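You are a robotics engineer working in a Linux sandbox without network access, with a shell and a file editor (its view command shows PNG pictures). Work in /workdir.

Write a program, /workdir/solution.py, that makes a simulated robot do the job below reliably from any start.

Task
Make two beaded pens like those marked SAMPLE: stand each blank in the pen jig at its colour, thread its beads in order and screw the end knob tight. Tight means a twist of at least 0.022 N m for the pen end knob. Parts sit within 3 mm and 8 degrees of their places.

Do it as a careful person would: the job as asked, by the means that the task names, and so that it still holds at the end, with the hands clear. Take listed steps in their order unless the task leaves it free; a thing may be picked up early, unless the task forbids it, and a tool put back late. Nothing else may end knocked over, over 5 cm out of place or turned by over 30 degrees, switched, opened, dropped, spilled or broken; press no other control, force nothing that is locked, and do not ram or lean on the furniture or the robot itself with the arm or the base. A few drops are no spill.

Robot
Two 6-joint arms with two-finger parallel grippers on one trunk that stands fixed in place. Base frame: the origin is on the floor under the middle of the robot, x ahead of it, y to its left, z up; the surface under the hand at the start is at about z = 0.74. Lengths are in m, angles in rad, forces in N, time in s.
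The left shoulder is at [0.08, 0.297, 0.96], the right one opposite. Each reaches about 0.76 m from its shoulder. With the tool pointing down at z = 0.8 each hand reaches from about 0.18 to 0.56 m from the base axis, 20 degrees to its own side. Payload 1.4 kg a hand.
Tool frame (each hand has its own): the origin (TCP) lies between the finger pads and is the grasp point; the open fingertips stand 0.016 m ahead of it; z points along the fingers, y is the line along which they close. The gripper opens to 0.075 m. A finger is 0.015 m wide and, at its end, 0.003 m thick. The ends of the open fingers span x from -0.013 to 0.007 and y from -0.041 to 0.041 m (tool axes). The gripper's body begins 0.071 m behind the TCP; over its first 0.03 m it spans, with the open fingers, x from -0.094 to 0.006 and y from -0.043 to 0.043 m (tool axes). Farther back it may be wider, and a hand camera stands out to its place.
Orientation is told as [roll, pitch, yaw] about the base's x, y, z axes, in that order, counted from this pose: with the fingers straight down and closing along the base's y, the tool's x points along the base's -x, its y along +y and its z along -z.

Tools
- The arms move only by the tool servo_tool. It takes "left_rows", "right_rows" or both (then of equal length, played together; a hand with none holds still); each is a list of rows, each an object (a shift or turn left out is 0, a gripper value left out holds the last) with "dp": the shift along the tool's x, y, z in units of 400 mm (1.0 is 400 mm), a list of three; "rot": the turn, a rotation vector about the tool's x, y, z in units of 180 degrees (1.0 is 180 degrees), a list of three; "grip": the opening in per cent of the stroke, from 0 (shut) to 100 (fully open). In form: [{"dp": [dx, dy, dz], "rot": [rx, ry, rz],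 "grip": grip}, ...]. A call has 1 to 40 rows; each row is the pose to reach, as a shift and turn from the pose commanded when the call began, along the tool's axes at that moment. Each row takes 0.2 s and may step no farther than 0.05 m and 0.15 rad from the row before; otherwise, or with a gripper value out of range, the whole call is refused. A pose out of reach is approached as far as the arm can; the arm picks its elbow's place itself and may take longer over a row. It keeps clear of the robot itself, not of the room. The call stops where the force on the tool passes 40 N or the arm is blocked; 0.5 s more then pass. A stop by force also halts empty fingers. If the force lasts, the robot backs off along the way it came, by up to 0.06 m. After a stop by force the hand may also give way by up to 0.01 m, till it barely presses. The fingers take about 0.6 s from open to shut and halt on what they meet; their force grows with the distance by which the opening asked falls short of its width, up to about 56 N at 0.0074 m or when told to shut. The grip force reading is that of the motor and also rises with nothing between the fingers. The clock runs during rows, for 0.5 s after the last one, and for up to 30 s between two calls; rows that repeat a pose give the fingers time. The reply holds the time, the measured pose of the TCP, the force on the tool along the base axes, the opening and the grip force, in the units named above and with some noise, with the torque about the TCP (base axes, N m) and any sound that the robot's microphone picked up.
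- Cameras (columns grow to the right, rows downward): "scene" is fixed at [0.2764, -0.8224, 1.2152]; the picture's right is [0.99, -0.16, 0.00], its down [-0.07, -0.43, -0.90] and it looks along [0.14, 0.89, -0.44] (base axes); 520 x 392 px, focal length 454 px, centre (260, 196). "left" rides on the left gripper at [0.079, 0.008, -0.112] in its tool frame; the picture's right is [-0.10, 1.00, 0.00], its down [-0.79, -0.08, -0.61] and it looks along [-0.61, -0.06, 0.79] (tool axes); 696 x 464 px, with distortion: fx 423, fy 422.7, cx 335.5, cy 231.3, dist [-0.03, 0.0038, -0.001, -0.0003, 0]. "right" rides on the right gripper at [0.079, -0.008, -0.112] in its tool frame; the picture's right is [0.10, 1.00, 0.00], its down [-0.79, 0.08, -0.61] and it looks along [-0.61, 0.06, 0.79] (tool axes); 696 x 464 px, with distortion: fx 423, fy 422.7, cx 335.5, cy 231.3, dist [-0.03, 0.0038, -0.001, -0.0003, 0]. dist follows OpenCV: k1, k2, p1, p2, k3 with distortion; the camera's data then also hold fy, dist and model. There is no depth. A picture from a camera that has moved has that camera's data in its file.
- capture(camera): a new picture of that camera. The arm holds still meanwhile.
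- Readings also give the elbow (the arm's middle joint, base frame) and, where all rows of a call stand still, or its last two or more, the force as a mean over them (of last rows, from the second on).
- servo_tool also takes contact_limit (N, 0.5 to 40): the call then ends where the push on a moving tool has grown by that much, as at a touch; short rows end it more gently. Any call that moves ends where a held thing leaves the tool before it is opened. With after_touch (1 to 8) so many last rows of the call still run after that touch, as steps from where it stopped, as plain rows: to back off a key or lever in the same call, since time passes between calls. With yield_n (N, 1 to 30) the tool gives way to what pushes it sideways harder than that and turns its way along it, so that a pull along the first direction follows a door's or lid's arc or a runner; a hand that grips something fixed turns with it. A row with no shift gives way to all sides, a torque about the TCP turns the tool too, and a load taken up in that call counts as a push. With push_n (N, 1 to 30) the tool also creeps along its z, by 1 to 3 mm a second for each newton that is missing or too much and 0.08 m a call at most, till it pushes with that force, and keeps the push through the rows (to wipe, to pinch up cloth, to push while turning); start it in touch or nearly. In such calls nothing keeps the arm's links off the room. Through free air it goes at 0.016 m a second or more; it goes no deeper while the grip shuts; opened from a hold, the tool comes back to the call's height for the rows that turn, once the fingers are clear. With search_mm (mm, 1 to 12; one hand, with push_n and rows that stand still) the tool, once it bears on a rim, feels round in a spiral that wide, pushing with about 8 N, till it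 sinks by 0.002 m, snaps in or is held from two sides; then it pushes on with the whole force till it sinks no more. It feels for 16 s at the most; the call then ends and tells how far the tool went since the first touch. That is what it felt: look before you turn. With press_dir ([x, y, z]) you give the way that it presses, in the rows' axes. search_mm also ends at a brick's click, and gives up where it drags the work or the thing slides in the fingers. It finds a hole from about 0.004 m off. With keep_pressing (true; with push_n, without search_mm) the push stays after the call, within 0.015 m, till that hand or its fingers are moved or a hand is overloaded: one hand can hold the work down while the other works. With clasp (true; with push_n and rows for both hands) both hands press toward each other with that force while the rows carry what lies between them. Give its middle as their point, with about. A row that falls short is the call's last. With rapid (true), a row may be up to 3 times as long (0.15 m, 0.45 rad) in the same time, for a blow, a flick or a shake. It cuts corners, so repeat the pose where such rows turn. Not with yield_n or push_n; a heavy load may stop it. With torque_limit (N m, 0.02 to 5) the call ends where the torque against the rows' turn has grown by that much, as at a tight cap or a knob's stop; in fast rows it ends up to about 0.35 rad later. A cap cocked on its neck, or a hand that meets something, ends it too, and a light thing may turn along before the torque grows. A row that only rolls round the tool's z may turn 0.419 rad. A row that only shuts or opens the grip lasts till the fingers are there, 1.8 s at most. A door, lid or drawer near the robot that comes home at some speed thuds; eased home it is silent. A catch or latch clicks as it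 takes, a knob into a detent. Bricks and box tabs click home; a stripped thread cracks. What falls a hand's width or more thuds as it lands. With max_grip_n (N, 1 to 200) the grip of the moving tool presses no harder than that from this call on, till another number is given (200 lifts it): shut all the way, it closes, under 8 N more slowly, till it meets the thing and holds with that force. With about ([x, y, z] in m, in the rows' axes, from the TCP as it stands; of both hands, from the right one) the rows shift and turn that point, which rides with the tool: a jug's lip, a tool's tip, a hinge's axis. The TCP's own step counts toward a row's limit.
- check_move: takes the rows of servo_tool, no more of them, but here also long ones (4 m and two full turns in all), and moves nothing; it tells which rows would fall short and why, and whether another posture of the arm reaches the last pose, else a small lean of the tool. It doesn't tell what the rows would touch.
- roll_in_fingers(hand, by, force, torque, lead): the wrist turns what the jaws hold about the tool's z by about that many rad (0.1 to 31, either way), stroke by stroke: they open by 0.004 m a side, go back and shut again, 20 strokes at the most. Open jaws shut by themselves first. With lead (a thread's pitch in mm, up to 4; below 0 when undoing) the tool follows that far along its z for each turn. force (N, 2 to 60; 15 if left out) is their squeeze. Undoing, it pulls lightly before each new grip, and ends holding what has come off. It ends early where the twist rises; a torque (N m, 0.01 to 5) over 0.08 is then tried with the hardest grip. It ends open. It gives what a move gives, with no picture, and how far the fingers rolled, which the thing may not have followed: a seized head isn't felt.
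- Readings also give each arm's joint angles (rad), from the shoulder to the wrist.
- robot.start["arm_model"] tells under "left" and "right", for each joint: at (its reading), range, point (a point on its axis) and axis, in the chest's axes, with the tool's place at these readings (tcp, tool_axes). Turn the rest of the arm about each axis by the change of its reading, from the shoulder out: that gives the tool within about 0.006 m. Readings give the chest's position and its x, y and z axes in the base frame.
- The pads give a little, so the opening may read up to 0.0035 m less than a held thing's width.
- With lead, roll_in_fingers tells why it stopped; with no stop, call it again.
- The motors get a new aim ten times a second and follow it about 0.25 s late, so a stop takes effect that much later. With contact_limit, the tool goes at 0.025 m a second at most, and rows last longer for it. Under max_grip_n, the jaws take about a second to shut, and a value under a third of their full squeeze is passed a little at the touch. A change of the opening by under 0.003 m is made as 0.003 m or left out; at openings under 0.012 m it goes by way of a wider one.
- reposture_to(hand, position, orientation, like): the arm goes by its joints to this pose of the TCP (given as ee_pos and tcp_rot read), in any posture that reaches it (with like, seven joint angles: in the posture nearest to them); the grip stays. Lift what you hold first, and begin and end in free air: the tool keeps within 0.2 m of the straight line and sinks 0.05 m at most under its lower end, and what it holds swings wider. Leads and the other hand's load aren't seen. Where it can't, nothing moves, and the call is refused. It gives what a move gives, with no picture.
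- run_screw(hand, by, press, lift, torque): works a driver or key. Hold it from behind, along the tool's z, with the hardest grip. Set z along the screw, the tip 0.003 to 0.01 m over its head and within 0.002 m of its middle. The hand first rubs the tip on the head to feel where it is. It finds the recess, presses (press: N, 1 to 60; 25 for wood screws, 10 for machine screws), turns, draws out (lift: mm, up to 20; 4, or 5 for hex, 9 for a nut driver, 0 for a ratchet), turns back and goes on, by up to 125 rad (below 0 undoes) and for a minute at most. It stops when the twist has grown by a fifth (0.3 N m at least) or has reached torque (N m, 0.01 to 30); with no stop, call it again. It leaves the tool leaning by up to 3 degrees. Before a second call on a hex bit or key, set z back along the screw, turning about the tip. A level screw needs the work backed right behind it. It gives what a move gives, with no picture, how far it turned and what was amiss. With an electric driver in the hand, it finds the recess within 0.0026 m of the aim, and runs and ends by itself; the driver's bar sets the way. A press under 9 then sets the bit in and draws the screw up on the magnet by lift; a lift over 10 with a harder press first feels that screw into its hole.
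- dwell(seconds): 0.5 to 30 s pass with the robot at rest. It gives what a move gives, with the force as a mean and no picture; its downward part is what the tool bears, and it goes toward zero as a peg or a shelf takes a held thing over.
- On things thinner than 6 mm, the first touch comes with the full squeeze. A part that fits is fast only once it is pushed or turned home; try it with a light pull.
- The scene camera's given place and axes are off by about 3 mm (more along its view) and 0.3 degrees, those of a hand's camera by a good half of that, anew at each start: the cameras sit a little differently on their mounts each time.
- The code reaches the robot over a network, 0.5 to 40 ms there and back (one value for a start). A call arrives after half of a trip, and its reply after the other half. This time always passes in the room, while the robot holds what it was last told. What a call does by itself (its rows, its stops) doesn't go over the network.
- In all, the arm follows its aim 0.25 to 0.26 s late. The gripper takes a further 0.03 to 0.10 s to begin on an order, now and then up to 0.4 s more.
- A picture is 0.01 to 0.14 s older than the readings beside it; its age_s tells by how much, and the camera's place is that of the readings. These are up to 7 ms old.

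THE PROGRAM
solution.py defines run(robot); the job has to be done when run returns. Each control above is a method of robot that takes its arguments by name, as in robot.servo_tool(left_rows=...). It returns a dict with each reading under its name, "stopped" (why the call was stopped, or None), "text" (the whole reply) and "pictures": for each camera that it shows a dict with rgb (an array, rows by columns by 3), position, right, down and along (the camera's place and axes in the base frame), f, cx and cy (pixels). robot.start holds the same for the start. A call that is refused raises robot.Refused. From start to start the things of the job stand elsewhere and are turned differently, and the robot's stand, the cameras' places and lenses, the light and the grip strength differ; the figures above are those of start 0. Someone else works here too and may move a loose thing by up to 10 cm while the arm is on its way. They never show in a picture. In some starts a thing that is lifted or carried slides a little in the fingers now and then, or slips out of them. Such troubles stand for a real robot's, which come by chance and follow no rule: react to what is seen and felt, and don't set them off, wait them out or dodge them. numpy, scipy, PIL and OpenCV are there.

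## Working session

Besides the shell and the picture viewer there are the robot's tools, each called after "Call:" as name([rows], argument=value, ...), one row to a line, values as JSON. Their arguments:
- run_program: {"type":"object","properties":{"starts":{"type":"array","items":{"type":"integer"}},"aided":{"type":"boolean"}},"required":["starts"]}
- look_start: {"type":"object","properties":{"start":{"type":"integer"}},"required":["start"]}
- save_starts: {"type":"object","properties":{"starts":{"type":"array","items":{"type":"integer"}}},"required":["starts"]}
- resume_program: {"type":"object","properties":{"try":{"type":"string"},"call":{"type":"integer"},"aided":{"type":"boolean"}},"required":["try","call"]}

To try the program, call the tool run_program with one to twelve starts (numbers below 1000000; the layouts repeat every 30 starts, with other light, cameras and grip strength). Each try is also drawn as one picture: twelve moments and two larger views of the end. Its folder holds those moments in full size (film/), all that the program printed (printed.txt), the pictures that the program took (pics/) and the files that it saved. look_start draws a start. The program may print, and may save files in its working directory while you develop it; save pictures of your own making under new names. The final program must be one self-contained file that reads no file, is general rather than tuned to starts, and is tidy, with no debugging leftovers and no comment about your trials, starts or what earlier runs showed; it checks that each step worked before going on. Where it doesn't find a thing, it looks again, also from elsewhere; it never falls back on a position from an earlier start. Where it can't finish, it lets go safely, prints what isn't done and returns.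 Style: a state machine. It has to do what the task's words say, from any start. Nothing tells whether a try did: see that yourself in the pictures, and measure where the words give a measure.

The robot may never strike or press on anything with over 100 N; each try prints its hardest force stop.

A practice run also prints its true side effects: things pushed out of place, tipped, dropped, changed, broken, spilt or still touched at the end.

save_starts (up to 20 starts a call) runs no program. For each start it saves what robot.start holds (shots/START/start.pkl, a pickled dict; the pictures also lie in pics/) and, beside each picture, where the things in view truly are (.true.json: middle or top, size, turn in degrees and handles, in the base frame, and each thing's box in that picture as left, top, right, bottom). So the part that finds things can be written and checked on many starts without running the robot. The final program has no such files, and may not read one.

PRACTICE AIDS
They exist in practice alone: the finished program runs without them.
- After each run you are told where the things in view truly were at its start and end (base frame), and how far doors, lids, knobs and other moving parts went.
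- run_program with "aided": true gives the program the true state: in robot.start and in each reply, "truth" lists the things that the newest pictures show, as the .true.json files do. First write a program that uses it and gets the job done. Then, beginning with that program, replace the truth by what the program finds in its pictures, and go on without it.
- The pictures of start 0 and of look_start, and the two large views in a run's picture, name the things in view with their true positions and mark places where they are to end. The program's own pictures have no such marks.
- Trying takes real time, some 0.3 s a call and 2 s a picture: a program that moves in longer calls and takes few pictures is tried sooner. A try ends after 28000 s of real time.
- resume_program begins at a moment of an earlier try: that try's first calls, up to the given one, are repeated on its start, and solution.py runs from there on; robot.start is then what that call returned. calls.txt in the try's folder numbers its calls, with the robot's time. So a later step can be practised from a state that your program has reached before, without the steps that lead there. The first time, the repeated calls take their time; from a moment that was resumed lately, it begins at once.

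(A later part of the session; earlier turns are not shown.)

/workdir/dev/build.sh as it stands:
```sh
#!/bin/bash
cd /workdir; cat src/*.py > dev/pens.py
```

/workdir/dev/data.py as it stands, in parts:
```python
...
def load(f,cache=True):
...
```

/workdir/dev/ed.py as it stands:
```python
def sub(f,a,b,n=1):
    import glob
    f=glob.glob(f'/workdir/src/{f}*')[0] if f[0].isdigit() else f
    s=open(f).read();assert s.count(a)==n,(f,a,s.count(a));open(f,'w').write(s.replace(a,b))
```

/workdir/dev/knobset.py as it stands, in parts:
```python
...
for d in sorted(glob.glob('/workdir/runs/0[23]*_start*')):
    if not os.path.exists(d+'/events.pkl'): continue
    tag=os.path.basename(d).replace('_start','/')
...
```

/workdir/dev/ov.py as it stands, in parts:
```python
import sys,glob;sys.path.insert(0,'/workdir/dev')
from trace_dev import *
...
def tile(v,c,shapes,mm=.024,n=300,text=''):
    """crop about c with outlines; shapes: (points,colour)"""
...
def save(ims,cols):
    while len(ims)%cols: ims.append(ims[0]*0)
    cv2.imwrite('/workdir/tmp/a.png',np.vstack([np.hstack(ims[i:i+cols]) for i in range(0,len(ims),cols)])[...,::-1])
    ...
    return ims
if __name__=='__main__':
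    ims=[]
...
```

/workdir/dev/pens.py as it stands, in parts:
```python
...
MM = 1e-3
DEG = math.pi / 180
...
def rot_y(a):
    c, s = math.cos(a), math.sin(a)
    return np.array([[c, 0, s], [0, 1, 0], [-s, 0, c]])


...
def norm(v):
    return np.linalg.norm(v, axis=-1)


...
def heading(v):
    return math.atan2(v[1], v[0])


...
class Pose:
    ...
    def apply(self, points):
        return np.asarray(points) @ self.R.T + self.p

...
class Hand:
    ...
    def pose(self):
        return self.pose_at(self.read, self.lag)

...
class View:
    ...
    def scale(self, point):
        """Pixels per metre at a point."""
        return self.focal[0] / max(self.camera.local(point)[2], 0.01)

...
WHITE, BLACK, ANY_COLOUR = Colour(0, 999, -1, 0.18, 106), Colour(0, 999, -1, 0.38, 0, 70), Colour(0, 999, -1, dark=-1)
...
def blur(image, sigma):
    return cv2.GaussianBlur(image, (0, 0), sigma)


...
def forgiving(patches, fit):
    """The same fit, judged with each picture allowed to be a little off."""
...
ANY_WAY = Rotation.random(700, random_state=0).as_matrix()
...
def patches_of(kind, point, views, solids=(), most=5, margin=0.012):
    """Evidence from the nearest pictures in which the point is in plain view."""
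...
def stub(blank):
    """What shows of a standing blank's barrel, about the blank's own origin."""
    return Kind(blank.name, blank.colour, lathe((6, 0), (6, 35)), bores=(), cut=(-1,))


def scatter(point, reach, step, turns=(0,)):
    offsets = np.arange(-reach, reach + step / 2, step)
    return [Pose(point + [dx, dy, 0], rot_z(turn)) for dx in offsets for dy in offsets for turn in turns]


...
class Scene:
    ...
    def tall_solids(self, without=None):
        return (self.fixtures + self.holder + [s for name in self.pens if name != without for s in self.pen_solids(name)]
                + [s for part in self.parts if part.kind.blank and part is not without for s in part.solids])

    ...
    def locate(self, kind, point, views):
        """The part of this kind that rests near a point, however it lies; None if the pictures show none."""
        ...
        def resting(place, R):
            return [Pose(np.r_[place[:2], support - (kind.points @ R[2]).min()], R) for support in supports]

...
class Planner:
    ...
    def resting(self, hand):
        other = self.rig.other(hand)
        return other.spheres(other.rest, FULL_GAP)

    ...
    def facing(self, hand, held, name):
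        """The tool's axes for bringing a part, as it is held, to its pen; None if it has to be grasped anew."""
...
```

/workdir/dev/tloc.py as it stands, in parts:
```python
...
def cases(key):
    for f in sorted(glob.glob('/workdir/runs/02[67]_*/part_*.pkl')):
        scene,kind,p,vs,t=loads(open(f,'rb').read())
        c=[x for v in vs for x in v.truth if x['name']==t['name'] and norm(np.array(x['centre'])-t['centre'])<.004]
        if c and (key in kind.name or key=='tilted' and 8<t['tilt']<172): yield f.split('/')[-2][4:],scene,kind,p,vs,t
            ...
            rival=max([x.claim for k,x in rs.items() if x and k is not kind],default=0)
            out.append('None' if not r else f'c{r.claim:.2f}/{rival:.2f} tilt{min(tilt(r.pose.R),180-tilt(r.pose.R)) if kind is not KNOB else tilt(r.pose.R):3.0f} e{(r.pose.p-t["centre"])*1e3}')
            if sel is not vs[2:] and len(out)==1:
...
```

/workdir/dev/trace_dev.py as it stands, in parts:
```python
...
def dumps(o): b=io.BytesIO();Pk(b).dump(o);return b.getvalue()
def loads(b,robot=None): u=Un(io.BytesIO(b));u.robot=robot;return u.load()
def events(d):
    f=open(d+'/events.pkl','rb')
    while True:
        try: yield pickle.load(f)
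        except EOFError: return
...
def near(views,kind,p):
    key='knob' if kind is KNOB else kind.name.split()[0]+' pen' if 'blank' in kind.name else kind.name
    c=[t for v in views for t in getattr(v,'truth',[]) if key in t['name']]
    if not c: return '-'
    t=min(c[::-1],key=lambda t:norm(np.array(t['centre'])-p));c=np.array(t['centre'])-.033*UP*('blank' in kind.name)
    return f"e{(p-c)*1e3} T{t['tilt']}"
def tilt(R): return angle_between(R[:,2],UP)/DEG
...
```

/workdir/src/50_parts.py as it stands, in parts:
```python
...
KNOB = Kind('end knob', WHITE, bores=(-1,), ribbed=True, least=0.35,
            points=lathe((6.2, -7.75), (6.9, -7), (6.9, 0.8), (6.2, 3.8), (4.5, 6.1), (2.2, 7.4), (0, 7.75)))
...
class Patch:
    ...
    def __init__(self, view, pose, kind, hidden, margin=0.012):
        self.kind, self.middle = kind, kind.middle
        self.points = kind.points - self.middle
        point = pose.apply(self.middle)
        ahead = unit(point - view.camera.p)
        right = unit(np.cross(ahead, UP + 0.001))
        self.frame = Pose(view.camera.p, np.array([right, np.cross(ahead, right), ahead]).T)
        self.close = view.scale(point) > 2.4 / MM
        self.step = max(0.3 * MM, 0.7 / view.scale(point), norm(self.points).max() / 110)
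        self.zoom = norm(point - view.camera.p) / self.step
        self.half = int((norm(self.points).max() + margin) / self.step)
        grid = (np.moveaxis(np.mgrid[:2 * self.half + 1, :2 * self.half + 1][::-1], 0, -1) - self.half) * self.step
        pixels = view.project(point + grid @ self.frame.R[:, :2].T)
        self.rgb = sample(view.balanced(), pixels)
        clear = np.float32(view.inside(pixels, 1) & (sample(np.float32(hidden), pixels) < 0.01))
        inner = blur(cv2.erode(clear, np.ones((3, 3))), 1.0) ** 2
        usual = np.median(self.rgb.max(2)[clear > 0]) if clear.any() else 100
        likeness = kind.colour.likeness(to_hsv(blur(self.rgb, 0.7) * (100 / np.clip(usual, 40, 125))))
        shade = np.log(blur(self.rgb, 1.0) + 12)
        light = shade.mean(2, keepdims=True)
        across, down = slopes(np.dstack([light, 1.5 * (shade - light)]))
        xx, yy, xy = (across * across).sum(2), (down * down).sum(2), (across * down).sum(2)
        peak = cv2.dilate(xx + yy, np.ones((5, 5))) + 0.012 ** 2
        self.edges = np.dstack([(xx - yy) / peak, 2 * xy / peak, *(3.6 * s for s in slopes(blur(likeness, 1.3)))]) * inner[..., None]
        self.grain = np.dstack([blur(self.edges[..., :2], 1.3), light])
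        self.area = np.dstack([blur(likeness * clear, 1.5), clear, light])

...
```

```bash
cd /workdir && cat > dev/tlook.py <<'EOF'
"""tlook.py [close-threshold px/mm] : lookalike inspections against truth"""
import sys;sys.path.insert(0,'/workdir/dev')
from ov import *
F='/workdir/tmp/looks.pkl'
if not os.path.exists(F):
    out=[]
    for d in sorted(glob.glob('/workdir/runs/0[234]*_start*')):
        tag=os.path.basename(d).replace('_start','/')
        if os.path.exists(d+'/events.pkl'):
            for c,st,name,b,r in events(d):
                if name=='locate' and st=='inspect':
                    try: a=loads(b)[0]
                    except Exception: continue
                    if a[1] is KNOB: out.append((tag,c,dumps((a[0],a[2],a[3]))))
        for f in sorted(glob.glob(d+'/part_*.pkl')):
            scene,kind,p,vs,t=loads(open(f,'rb').read())
            if kind in LOOKALIKES[0]: out.append((tag,0,dumps((scene,p,vs[:2]))))
    pickle.dump(out,open(F,'wb'))
def one(x):
    tag,c,b=x;scene,p,vs=loads(b)
    ts=[t for v in vs for t in v.truth if norm(np.array(t['centre'])-p)<.014]
    t=min(ts,key=lambda t:norm(np.array(t['centre'])-p)) if ts else dict(name='nothing',tilt=0,centre=p)
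    true=next((n for n in('knob','cream','barrel') if n in t['name']),'~'+t['name'][:10])
    rs=[scene.locate(k,p,vs) for k in LOOKALIKES[0]]
    best=max(filter(None,rs),key=lambda r:r.claim,default=None)
    ok=(best is None)==(true[0]=='~') and (best is None or true in best.kind.name and (best.kind is CREAM or min(abs(tilt(best.pose.R)-t['tilt']),abs(180-tilt(best.pose.R)-t['tilt']))<20))
    return true,t['tilt']>20,f"{'  ' if ok else 'XX'} {tag}:{c} {true} T{t['tilt']} n{len(vs)} sc{max(v.scale(p) for v in vs)*MM:.1f} "+' '.join(f'{r.claim:.2f}' if r else ' -  ' for r in rs)+(f' tilt{tilt(best.pose.R):.0f} e{(best.pose.p-t["centre"])*1e3}' if best else ''),[r.claim if r else 0 for r in rs],ok
if __name__=='__main__':
    import multiprocessing as mp
    R=mp.Pool(2).map(one,pickle.load(open(F,'rb')),4)
    for key in sorted({(r[0] if r[0][0]!='~' else '~',r[1]) for r in R}):
        rows=[r for r in R if (r[0] if r[0][0]!='~' else '~',r[1])==key];C=np.array([r[3] for r in rows])
        print('==',key,len(rows),'claims min/med/max',[np.round(np.percentile(c,(0,50,100))*100).astype(int).tolist() for c in C.T])
        for r in rows:
            if not r[4] or key==('knob',True): print(r[2])
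EOF
export OMP_NUM_THREADS=1 OPENBLAS_NUM_THREADS=1; time python dev/tlook.py
```

```text
== ('barrel', False) 32 claims min/med/max [[0, 106, 160], [0, 145, 187], [0, 43, 131]]
XX 026/16:0 barrel T0 n2 sc0.8  -    -    -  
== ('barrel', True) 11 claims min/med/max [[78, 96, 117], [124, 153, 167], [34, 61, 84]]
== ('cream', False) 31 claims min/med/max [[125, 199, 217], [0, 0, 87], [0, 27, 84]]
== ('cream', True) 9 claims min/med/max [[178, 191, 211], [0, 81, 101], [0, 53, 85]]
== ('knob', False) 51 claims min/med/max [[0, 0, 84], [0, 0, 92], [68, 127, 156]]
== ('knob', True) 13 claims min/med/max [[0, 78, 86], [0, 74, 89], [66, 126, 156]]
   027/10:0 knob T90 n2 sc2.6 0.78  -   1.51 tilt90 e[-0.2 -0.3  0.4]
   027/22:0 knob T90 n2 sc2.6  -    -   1.43 tilt90 e[-0.6 -0.1 -0.5]
   027/28:0 knob T90 n2 sc2.6  -   0.74 1.43 tilt90 e[-1.  -0.3 -1. ]
   039/70:602 knob T90 n2 sc2.6 0.75 0.75 1.52 tilt90 e[ 0.8 -1.2 -0.8]
   039/70:610 knob T90 n4 sc2.6 0.74  -   1.48 tilt90 e[ 0.8 -1.1 -0.8]
XX 039/76:1242 knob T90 n2 sc1.8 0.81 0.89 0.89 tilt0 e[-0.7 -4.4  0.7]
   039/76:1250 knob T90 n4 sc1.8 0.74  -   0.89 tilt90 e[-1.1 -2.4 -1.8]
   039/76:1314 knob T90 n2 sc1.8 0.81 0.83 1.04 tilt90 e[-1.6 -3.2 -1.6]
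   039/76:1322 knob T90 n4 sc1.8 0.71  -   0.86 tilt90 e[-1.4 -3.  -1.9]
XX 039/78:1117 knob T90 n2 sc2.5 0.78 0.73 0.66 tilt134 e[ 1.7 -1.   0.8]
XX 039/78:1125 knob T90 n4 sc2.6 0.79 0.77 0.72 tilt120 e[ 1.8 -0.5  1.2]
   039/78:1198 knob T90 n2 sc2.5 0.86 0.82 1.26 tilt88 e[2.1 1.  0.7]
   039/78:1218 knob T90 n4 sc2.6 0.85 0.81 1.56 tilt90 e[-0.2  1.2  2.1]
== ('~', False) 28 claims min/med/max [[0, 0, 0], [0, 0, 79], [0, 0, 60]]
XX 035/35:933 ~nothing T0 n4 sc2.6  -    -   0.23 tilt0 e[ 2.5  1.8 -1.9]
XX 035/35:946 ~nothing T0 n2 sc2.2  -    -   0.53 tilt89 e[-3.1 -1.7 -2. ]
XX 035/35:950 ~nothing T0 n4 sc2.2  -    -   0.33 tilt0 e[-2.4  0.8 -2.1]
XX 035/48:501 ~nothing T0 n4 sc1.8  -    -   0.34 tilt90 e[  4.5 -11.1   0.2]
XX 035/48:505 ~nothing T0 n2 sc1.8  -    -   0.42 tilt90 e[  5.5 -12.2   0.9]
XX 035/48:509 ~nothing T0 n4 sc1.8  -    -   0.20 tilt0 e[  5.3 -11.3   1. ]
XX 039/97:819 ~nothing T0 n2 sc1.9  -    -   0.22 tilt0 e[ 6.4 -7.5  0.4]
XX 039/97:909 ~nothing T0 n2 sc2.2  -   0.79 0.60 tilt90 e[-0.2  7.  -1.4]
XX 039/97:915 ~nothing T0 n4 sc2.2  -    -   0.29 tilt0 e[2.4 1.6 1.5]
real	1m5.813s
user	2m0.189s
sys	0m4.340s
```

```bash
cd /workdir && export OMP_NUM_THREADS=1 OPENBLAS_NUM_THREADS=1; sed -i 's|view.scale(point) > 2.4 / MM|view.scale(point) > 1.7 / MM|' src/50_parts.py; sh dev/build.sh; python dev/tlook.py; cat > tmp/t7.py <<'EOF'
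import sys;sys.path.insert(0,'/workdir/dev')
from ov import *
ims=[]
for tag,c,b in pickle.load(open('/workdir/tmp/looks.pkl','rb')):
    if f'{tag}:{c}' in sys.argv[1:]:
        scene,p,vs=loads(b);r=scene.locate(KNOB,p,vs)
        for v in vs: ims.append(tile(v,p,[(r.pose.apply(r.kind.points),(0,255,0)),(r.pose.apply([[0,0,-.0077]]),(255,0,255))] if r else [],.02,240,text=f'{r.quality:.2f}' if r else '-'))
save(ims,8)
EOF
rm -f tmp/a.png; python tmp/t7.py 039/78:1125 039/76:1250 039/97:915 035/35:950
```

```text
== ('barrel', False) 32 claims min/med/max [[0, 106, 160], [0, 145, 187], [0, 43, 131]]
XX 026/16:0 barrel T0 n2 sc0.8  -    -    -  
== ('barrel', True) 11 claims min/med/max [[78, 96, 117], [124, 153, 167], [39, 76, 86]]
== ('cream', False) 31 claims min/med/max [[125, 199, 217], [0, 0, 87], [0, 27, 84]]
== ('cream', True) 9 claims min/med/max [[178, 191, 211], [0, 81, 101], [0, 53, 85]]
== ('knob', False) 51 claims min/med/max [[0, 0, 84], [0, 0, 92], [68, 127, 156]]
== ('knob', True) 13 claims min/med/max [[0, 78, 86], [0, 74, 89], [66, 143, 165]]
   027/10:0 knob T90 n2 sc2.6 0.78  -   1.51 tilt90 e[-0.2 -0.3  0.4]
   027/22:0 knob T90 n2 sc2.6  -    -   1.43 tilt90 e[-0.6 -0.1 -0.5]
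   027/28:0 knob T90 n2 sc2.6  -   0.74 1.43 tilt90 e[-1.  -0.3 -1. ]
   039/70:602 knob T90 n2 sc2.6 0.75 0.75 1.52 tilt90 e[ 0.8 -1.2 -0.8]
   039/70:610 knob T90 n4 sc2.6 0.74  -   1.48 tilt90 e[ 0.8 -1.1 -0.8]
   039/76:1242 knob T90 n2 sc1.8 0.81 0.89 1.35 tilt90 e[-1.3 -3.1 -2. ]
   039/76:1250 knob T90 n4 sc1.8 0.74  -   1.14 tilt90 e[-0.7 -2.2 -2.3]
   039/76:1314 knob T90 n2 sc1.8 0.81 0.83 1.65 tilt89 e[-0.6 -1.4 -2.9]
   039/76:1322 knob T90 n4 sc1.8 0.71  -   1.21 tilt90 e[-0.3 -2.1 -2.5]
XX 039/78:1117 knob T90 n2 sc2.5 0.78 0.73 0.66 tilt134 e[ 1.7 -1.   0.8]
XX 039/78:1125 knob T90 n4 sc2.6 0.79 0.77 0.72 tilt120 e[ 1.8 -0.5  1.2]
   039/78:1198 knob T90 n2 sc2.5 0.86 0.82 1.26 tilt88 e[2.1 1.  0.7]
   039/78:1218 knob T90 n4 sc2.6 0.85 0.81 1.56 tilt90 e[-0.2  1.2  2.1]
== ('~', False) 28 claims min/med/max [[0, 0, 0], [0, 0, 79], [0, 0, 71]]
XX 035/35:921 ~nothing T0 n2 sc1.8  -    -   0.24 tilt90 e[  8.5 -10.9  -0.5]
XX 035/35:933 ~nothing T0 n4 sc2.6  -    -   0.24 tilt0 e[ 3.1  1.9 -2. ]
XX 035/35:946 ~nothing T0 n2 sc2.2  -   0.72 0.58 tilt90 e[-4.6 -0.7 -1.6]
XX 035/35:950 ~nothing T0 n4 sc2.2  -    -   0.34 tilt0 e[-3.  -0.6 -1.6]
XX 035/48:501 ~nothing T0 n4 sc1.8  -    -   0.36 tilt90 e[ 5.1 -4.8  0.1]
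XX 035/48:505 ~nothing T0 n2 sc1.8  -    -   0.41 tilt90 e[  6.  -11.5   0.9]
XX 039/97:808 ~nothing T0 n2 sc1.9  -    -   0.35 tilt90 e[ 6.3 12.8 -1.2]
XX 039/97:813 ~nothing T0 n3 sc1.9  -    -   0.35 tilt90 e[2.2 7.  0.6]
XX 039/97:819 ~nothing T0 n2 sc1.9  -    -   0.27 tilt90 e[ 7.3 -8.3 -0.2]
XX 039/97:909 ~nothing T0 n2 sc2.2  -   0.79 0.71 tilt90 e[-0.2  7.  -1.4]
XX 039/97:915 ~nothing T0 n4 sc2.2  -    -   0.54 tilt90 e[ 2.5  2.8 -1.8]
```

View /workdir/tmp/a.png

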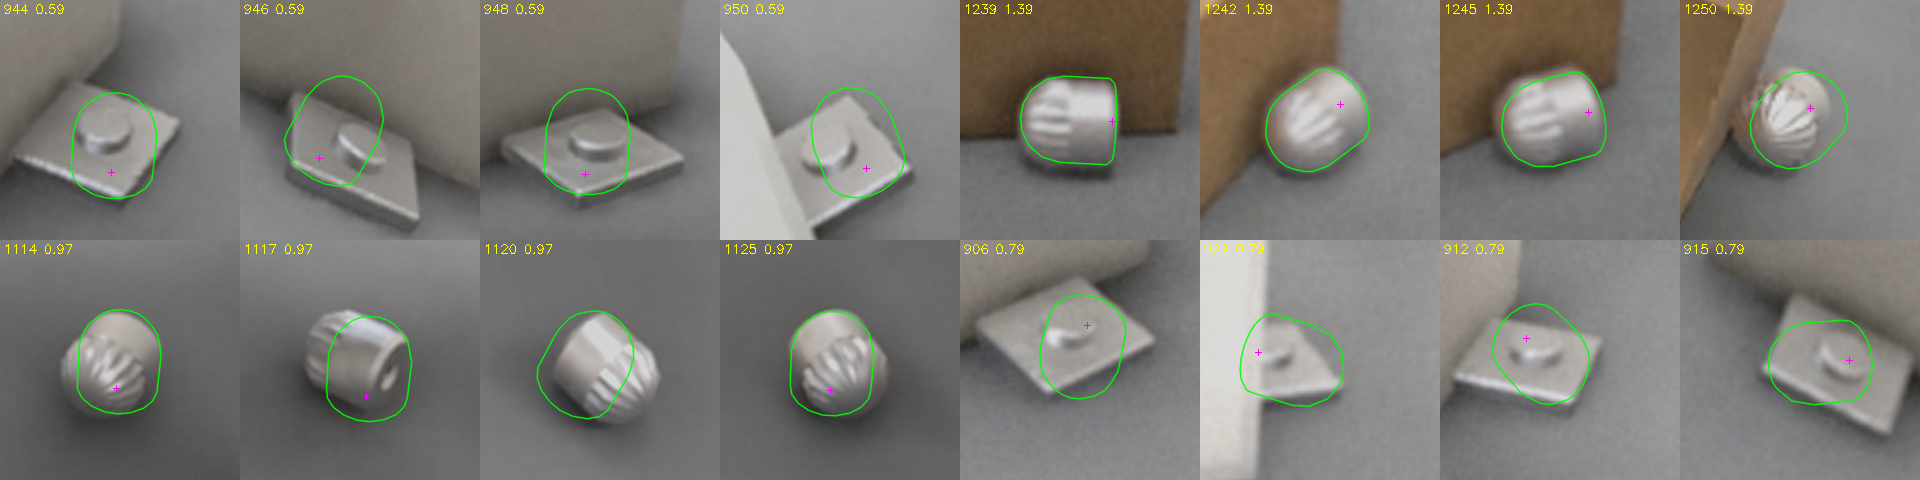

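```bash
cd /workdir && cat > tmp/t8.py <<'EOF'
import sys;sys.path.insert(0,'/workdir/dev')
from ov import *
import pens
f0=pens.fit_pose
def f(patches,guesses,*a,**k):
    r=f0(patches,guesses,*a,**k);print('   ',len(guesses),f's{r.score:.2f} q{r.quality:.2f}',r.pose.p*1e3,f'tilt{tilt(r.pose.R):.0f} head{heading(r.pose.R[:,2])/DEG:.0f}');return r
pens.fit_pose=f
for tag,c,b in pickle.load(open('/workdir/tmp/looks.pkl','rb')):
    if f'{tag}:{c}' in sys.argv[1:]:
        scene,p,vs=loads(b);print(tag,c,p*1e3,near(vs,KNOB,p));r=scene.locate(KNOB,p,vs)
        ps=patches_of(KNOB,p,vs,scene.tall_solids())
        gs=[Pose(np.r_[q.p[:2],.7469],q.R@rot_y(90*DEG)) for q in scatter(p,.004,.002,np.arange(0,360,15)*DEG)]
        r=f(ps,gs,1.5*MM*np.eye(3),(.15,.15,0));print(forgiving(ps,r).quality)
EOF
python tmp/t8.py 039/78:1125 039/78:1117 039/78:1198
```

```text
039/78 1117 [ 334.3 -273.9  749.2] e[ 1.3 -1.9  2.2] T90
    25 s0.90 q0.91 [ 336.  -274.1  748.5] tilt0 head0
    700 s0.89 q0.99 [ 336.  -274.1  748.5] tilt4 head174
    600 s1.66 q1.66 [ 333.3 -270.9  748.8] tilt90 head133
1.6578110902569736
039/78 1125 [ 334.3 -273.9  749.2] e[ 1.3 -1.9  2.2] T90
    25 s0.86 q0.88 [ 335.9 -274.4  749. ] tilt0 head0
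    700 s0.83 q0.86 [ 336.  -274.5  749. ] tilt0 head-50
    600 s1.63 q1.63 [ 332.8 -271.5  749.5] tilt89 head134
1.7827613191246505
039/78 1198 [ 335.3 -274.1  749.5] e[ 1.3 -1.1  2.5] T90
    25 s1.05 q1.06 [ 338.  -275.   747.4] tilt0 head0
    700 s1.27 q1.32 [ 336.1 -272.   747.7] tilt88 head123
    600 s1.75 q1.75 [ 334.2 -271.6  748.6] tilt91 head131
1.7520774183663406
```

```bash
cd /workdir && export OMP_NUM_THREADS=1 OPENBLAS_NUM_THREADS=1; python - <<'EOF'
import sys;sys.path.insert(0,'dev')
from ed import sub
sub('60','''        if best.quality < (0.1 if patches[0].close else 0.4):
            return None
        guesses = [pose for R in ANY_WAY[::len(supports)] for pose in resting(best.pose.p, R)]
''','''        close = np.mean([patch.close for patch in patches])
        if best.quality < (0.1 if close >= 0.5 else 0.4):
            return None
        guesses = [pose for R in ANY_WAY[::len(supports)] for pose in resting(best.pose.p, R)]
        if kind.ribbed and close >= 0.5:
            lying = scatter((point + best.pose.p) / 2, 0.005, 0.0025, np.arange(0, 360, 20) * DEG)
            guesses += [pose for guess in lying for pose in resting(guess.p, guess.R @ rot_y(90 * DEG))]
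''')
sub('60','quality > (0.45 if kind is KNOB else 0.7)','quality > (0.45 + 0.4 * close if kind is KNOB else 0.7)')
EOF
sh dev/build.sh; python dev/tlook.py | grep -v '^   0'; cat dev/tscene.py
```

```text
== ('barrel', False) 32 claims min/med/max [[0, 106, 160], [0, 145, 187], [0, 0, 131]]
XX 026/16:0 barrel T0 n2 sc0.8  -    -    -  
== ('barrel', True) 11 claims min/med/max [[78, 96, 117], [124, 153, 167], [0, 83, 95]]
== ('cream', False) 31 claims min/med/max [[125, 199, 217], [0, 0, 87], [0, 0, 84]]
== ('cream', True) 9 claims min/med/max [[178, 191, 211], [0, 81, 101], [0, 65, 88]]
== ('knob', False) 51 claims min/med/max [[0, 0, 84], [0, 0, 92], [68, 127, 156]]
== ('knob', True) 13 claims min/med/max [[0, 78, 86], [0, 74, 89], [118, 144, 154]]
== ('~', False) 28 claims min/med/max [[0, 0, 0], [0, 0, 79], [0, 0, 86]]
XX 035/35:946 ~nothing T0 n2 sc2.2  -   0.72 0.62 tilt90 e[-4.6 -0.7 -1.6]
XX 035/48:497 ~nothing T0 n2 sc1.8  -    -   0.41 tilt90 e[ 4.3 -1.8  0.9]
XX 035/48:505 ~nothing T0 n2 sc1.8  -    -   0.42 tilt90 e[  6.  -11.5   0.8]
XX 039/97:909 ~nothing T0 n2 sc2.2  -   0.79 0.86 tilt90 e[ 2.5  6.1 -1.9]
import sys;sys.path.insert(0,'/workdir/dev')
from data import *
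import time
def draw(sc,low):
    im=np.uint8(np.clip(cv2.cvtColor(low,cv2.COLOR_HSV2RGB)*1.2,0,255));im=cv2.resize(im,None,fx=2,fy=2)
    def S(ss,col):
        for s in ss:
            c=(s.corners[:,:2]-GRID[0,0])/CELL*2+.5;cv2.polylines(im,[cv2.convexHull(np.int32(np.round(c[:,::-1])))],True,col,1)
    S(sc.fixtures+sc.holder+sc.boards,(0,255,255));S(sc.clutter,(255,0,0));S([s for p in sc.parts for s in p.solids],(0,255,0))
    return im[::-1,::-1]
def check(sc,truth):
    out=[];used=set()
    for t in truth:
        k=kind_of(t['name']) or next((b for n,b in BLANKS.items() if n+' pen' in t['name']),None);c=np.array(t['centre'])
        if 'board' in t['name']:
            d=min([norm(np.array([b.x,b.y])-c[:2]) for b in sc.boards],default=1)
            if d>.004:out.append(f'BOARD {d*1e3:.0f}')
        if not k:continue
        if 'blank' in t['name']:c=c-.033*UP
        ps=[p for p in sc.parts if p.kind is k and norm(p.pose.p-c)<.01]
        if not ps: out.append(f'MISSING {k.name} {c}');continue
        p=ps[0];used.add(id(p));tilt=angle_between(p.axis,UP)/DEG;T=t['tilt']
        if k is not KNOB:tilt=min(tilt,180-tilt);T=min(T,180-T)
        if norm(p.pose.p-c)>.004 or max(T,tilt)>3 or p.quality<(.75 if k is KNOB else .85 if k.blank else 1.15):out.append(f'{k.name[:5]} e={(p.pose.p-c)*1e3} tilt {tilt:.0f}/{T} q{p.quality:.2f}')
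    out+=[f'X {p.kind.name[:4]} {p.pose.p[:2]} q{p.quality:.2f}' for p in sc.parts if id(p) not in used and (p.quality>1 or p.pose.p[1]<.33)]
    return out
if __name__=='__main__':
  ims=[]
  for f in surveys():
    if len(sys.argv)>1 and str(num(f)) not in sys.argv[1:]:continue
    hands,views,truth=load(f);sc=Scene();t0=time.time()
    try: sc.find_fixtures(views)
    except Setback as e: print(num(f),e);continue
    t1=time.time();rec={n:sc.read_sample(n,views) for n in BLANKS};t2=time.time();sc.find_loose(views);t3=time.time()
    print(num(f),[''.join(k.name[0] for k in r) for r in rec.values()],len(sc.boards),check(sc,truth))
    def plain(p): return (p.kind.name,p.pose,p.quality)
    parts=sc.parts;sc.parts=[];pickle.dump((sc,[plain(p) for p in parts]),open(f'/workdir/tmp/scene{num(f)}.pkl','wb'));sc.parts=parts
    ims.append(draw(sc,mosaic(views,RIM,sc.tall_solids())))
  sheet(ims,2,f'tmp/a{sys.argv[1]}.png',.7)
```

```bash
cd /workdir && export OMP_NUM_THREADS=1 OPENBLAS_NUM_THREADS=1; (python dev/tscene.py $(seq 0 29) > tmp/tscene.txt 2>&1 &); python dev/tknob.py loose 99 any; rm -f tmp/a.png; python dev/tknob.py loose 99 white
```

```text
110 margins [ 0.  3. 25. 34. 40.]
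110 margins [ 0.  5. 35. 58. 75.]
```

View /workdir/tmp/a.png

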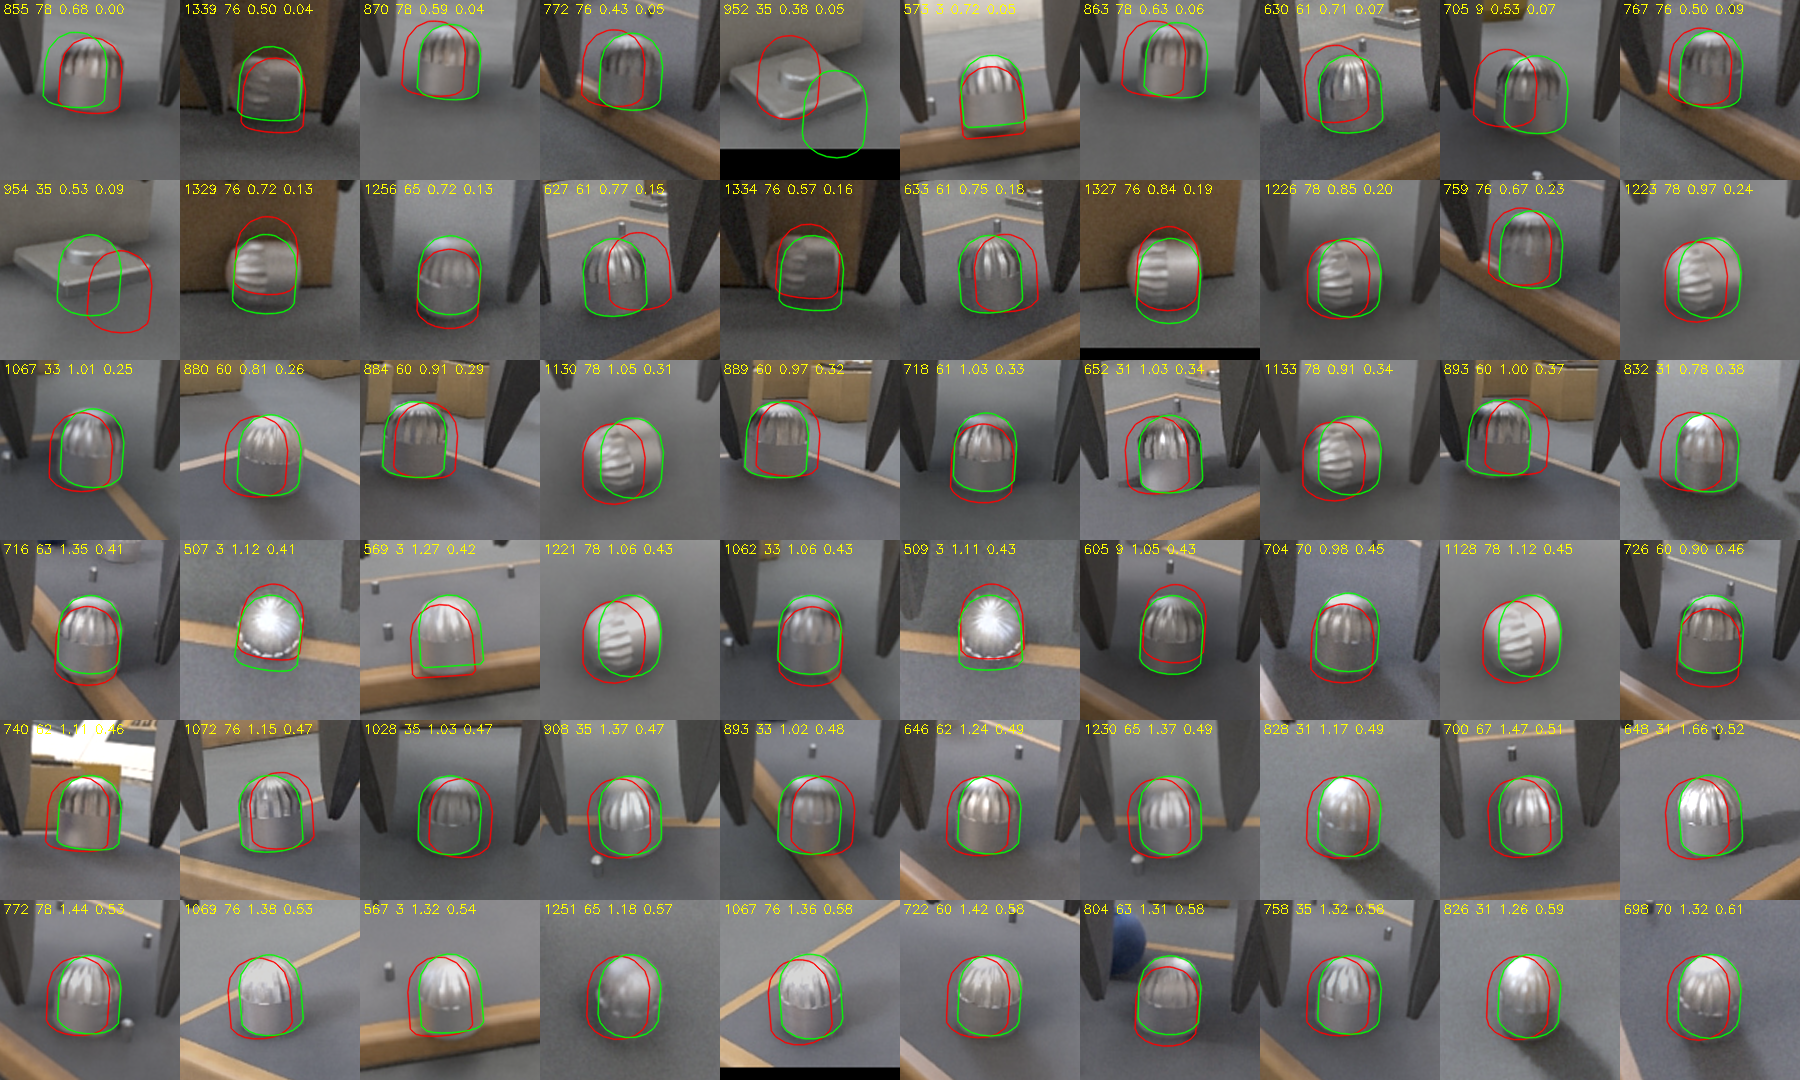

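```bash
cd /workdir && export OMP_NUM_THREADS=1 OPENBLAS_NUM_THREADS=1; rm -f tmp/a.png; python dev/tknob.py loose 99 any; python -c "
import cv2;a=cv2.imread('tmp/a.png');cv2.imwrite('tmp/b.png',a[:720])"; python dev/tknob.py side 99 contrast;  python -c "
import cv2,numpy as np;cv2.imwrite('tmp/a.png',np.vstack([cv2.imread('tmp/b.png'),cv2.imread('tmp/a.png')[:540]]))"
```

```text
110 margins [ 0.  3. 25. 34. 40.]
199 margins [ 0.  1.  4. 10. 24.]
```

View /workdir/tmp/a.png

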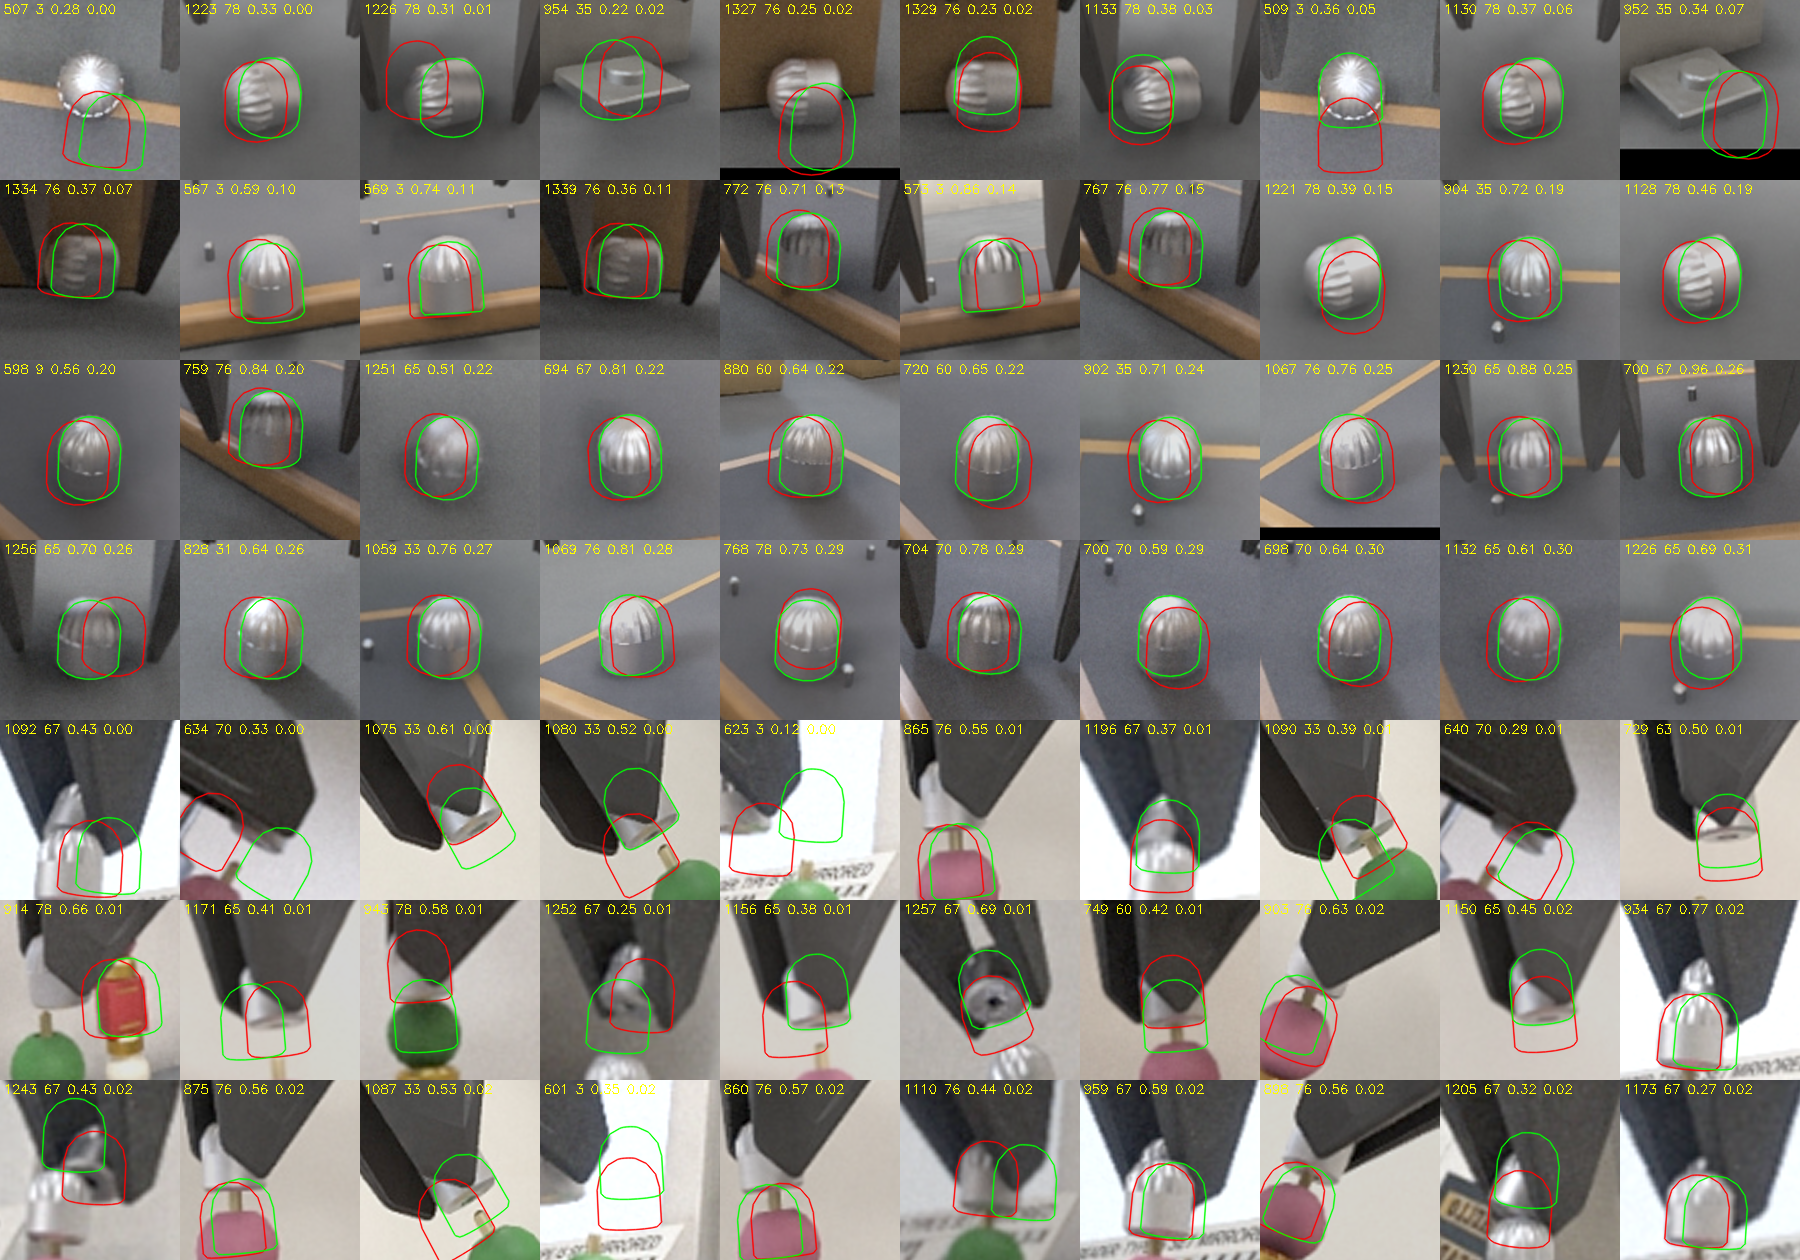

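```bash
cd /workdir && python - <<'EOF'
import sys;sys.path.insert(0,'dev')
from ed import sub
sub('50','self.grain = np.dstack([blur(self.edges[..., :2], 1.3), light])','self.grain = np.dstack([blur(self.edges[..., :2], 1.3), light, clear])')
sub('50','score += (worth * facing).sum(1) / (facing.sum(1) + 2)','score += (worth * grain[..., 3] * facing).sum(1) / (facing.sum(1) + 2)')
sub('50','ribbed=True, least=0.35','ribbed=True, least=0.45')
sub('75','''    front, side = (dataclasses.replace(kind, colour=colour) if kind.colour is WHITE else kind for colour in (ANY_COLOUR, Contrast))
''','''    front = side = kind
    if kind.colour is WHITE:
        front, side = dataclasses.replace(kind, colour=ANY_COLOUR), dataclasses.replace(kind, colour=Contrast, ribbed=False)
''')
sub('75','''    kind = stub(part.kind) if standing else part.kind
''','''    kind = stub(part.kind) if standing else part.kind
    if kind is KNOB:        # it mirrors the dark fingers
        kind = dataclasses.replace(kind, colour=ANY_COLOUR)
''')
EOF
sh dev/build.sh; cat > tmp/t9.py <<'EOF'
import glob,re
for f in sorted(glob.glob('/workdir/runs/03[89]*/log.txt')):
    cur=None;rows=[]
    for l in open(f):
        if l.startswith('=='):
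            if cur: rows.append(cur)
            cur=[l.split()[1]+' '+l.split()[2][:2]+l.split("'")[1][0]+l.split(',')[1][1]] if ('thread' in l or 'start_knob' in l) else None
        elif cur is not None:
            m=re.search(r'find_tip q(\S+) d\[(.*?)\] at\[(.*?)\]',l)
            if m: cur.append(f'{float(m[1]):.1f}@{float(m[3].split()[2])-910:.0f}')
            elif l.startswith(('thread','start_knob')) or 'SOUND' in l: cur.append('!'+l[:60].strip())
    print(f.split('/')[-2])
    for r in rows:
        qs=[float(x.split('@')[0]) for x in r[1:] if '@' in x]
        if len(r)>6 or min(qs[:-1]+[9])<.8: print('   ',' '.join(r)[:230])
    print('   total',len(rows))
EOF
python tmp/t9.py
```

```text
038_start60
    463 tht1 1.4@-0 1.4@-3 1.4@-5 1.4@-6 1.7@-6 1.5@-3 1.4@-4 1.7@-4
   total 12
038_start67
    838 stp5 1.1@1 0.0@0 1.0@1 1.1@2 0.0@2 1.1@2 1.0@2 1.1@2 1.1@2 0.0@2 1.1@3 1.1@2 1.0@3 0.0@0 -0.1@0 0.9@2 1.1@2 -0.0@2 1.1@3 1.0@2 1.1@3 0.8@3 1.1@3 0.8@2 1.0@2 0.8@1 0.2@1 !start_knob: the end knob does not go on the rod
   total 12
039_start61
   total 12
039_start62
    171 thp0 1.1@-1 1.1@-2 1.1@-2 1.2@-2 1.1@-2 1.3@-2
   total 12
039_start63
    260 thp2 1.6@-2 1.6@-3 1.5@-7 1.8@-7 1.3@-4 1.4@-5 1.6@-5
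   total 12
039_start65
    540 tht3 0.7@-5 1.4@2 1.2@1 1.4@2 1.3@2 1.4@2 1.2@2 1.4@1 1.4@1 1.2@-5 1.1@-7 -0.0@-7 1.2@-5 0.0@-7 -0.0@-7 -0.0@-7 1.3@1 1.3@2 1.4@2 1.2@1 1.4@1 1.2@-6 0.9@-10 1.0@-9 1.0@-9 !thread: the gold spacer does not go on the rod
    684 tht3 0.8@-9 1.2@-6 0.7@-6 0.7@-7 0.7@-7 0.7@-7 1.2@-4 1.1@-6 1.1@-5 0.9@-5 1.3@-3 1.1@-4 0.8@-9 1.0@-10 0.1@-10 1.1@-3 1.1@-5 1.0@-5 1.2@-2 -0.0@-3 1.2@-3 1.3@-1 1.2@-2 1.2@-2 !thread: the gold spacer does not go on the rod
    1021 tht4 1.4@-2 1.4@-1 1.4@-1 1.2@-1 1.5@-1 1.2@-1 1.3@-1 1.4@-2 1.3@-2 1.1@-1 1.3@-2 1.3@-3 1.3@-3 1.5@-1 1.3@-3 0.8@-3
   total 14
039_start70
   total 12
039_start76
    776 stp5 1.6@-5 1.6@-6 1.6@-6 1.2@-6 1.6@-6 1.6@-5 1.5@-5
    826 stp5 1.4@-6 1.4@-6 1.3@-6 0.2@2 0.6@2 0.1@-1 0.0@-0 0.1@1 1.4@6 0.6@6 0.6@-6 0.6@-6 0.4@4 0.2@4 0.5@7 0.5@8 0.1@8 0.0@-4 0.0@-6 0.0@-4 0.0@-10 0.0@-10 0.0@-11 0.0@-11 !SOUND 984 heard: thud
   total 13
039_start78
    874 stt5 0.0@-3 0.0@-3 1.2@-5 0.3@-10 0.1@-9 -0.0@-9 0.1@-9 0.3@-8 1.1@-7 0.9@-8 1.1@-7 0.1@-7 !SOUND 953 heard: thud
   total 12
039_start97
    291 thp2 1.6@-1 1.5@-4 1.5@-5 1.4@-5 1.4@-5 1.6@-2 1.4@-4 1.4@-5 1.3@-5 1.4@-3 1.2@-5 1.5@-6 1.1@-10 0.9@-10 1.6@-3 1.5@-3 1.3@-5 1.3@-6 1.1@-6 1.4@-3 1.2@-5 1.8@-5 1.5@-2 1.5@-2 1.4@-2 1.3@-2 !thread: the red book does not go on 
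    420 thp2 1.4@-4 1.3@-4 1.4@-4 1.5@-2 1.3@-4 1.2@-5 1.8@-5 1.8@-2 1.3@-3 1.5@-4 1.4@-6 1.7@-6 1.6@-2 1.5@-3 1.3@-4 1.3@-4 1.0@0 1.5@-3 1.4@-5 1.8@-5 1.5@-3 1.5@-4 1.4@-4 1.4@-4 !thread: the red book does not go on the rod
    577 tht0 0.8@-1 1.5@-1 1.6@-2 1.4@-4 1.4@-6 1.6@-6
   total 7
```

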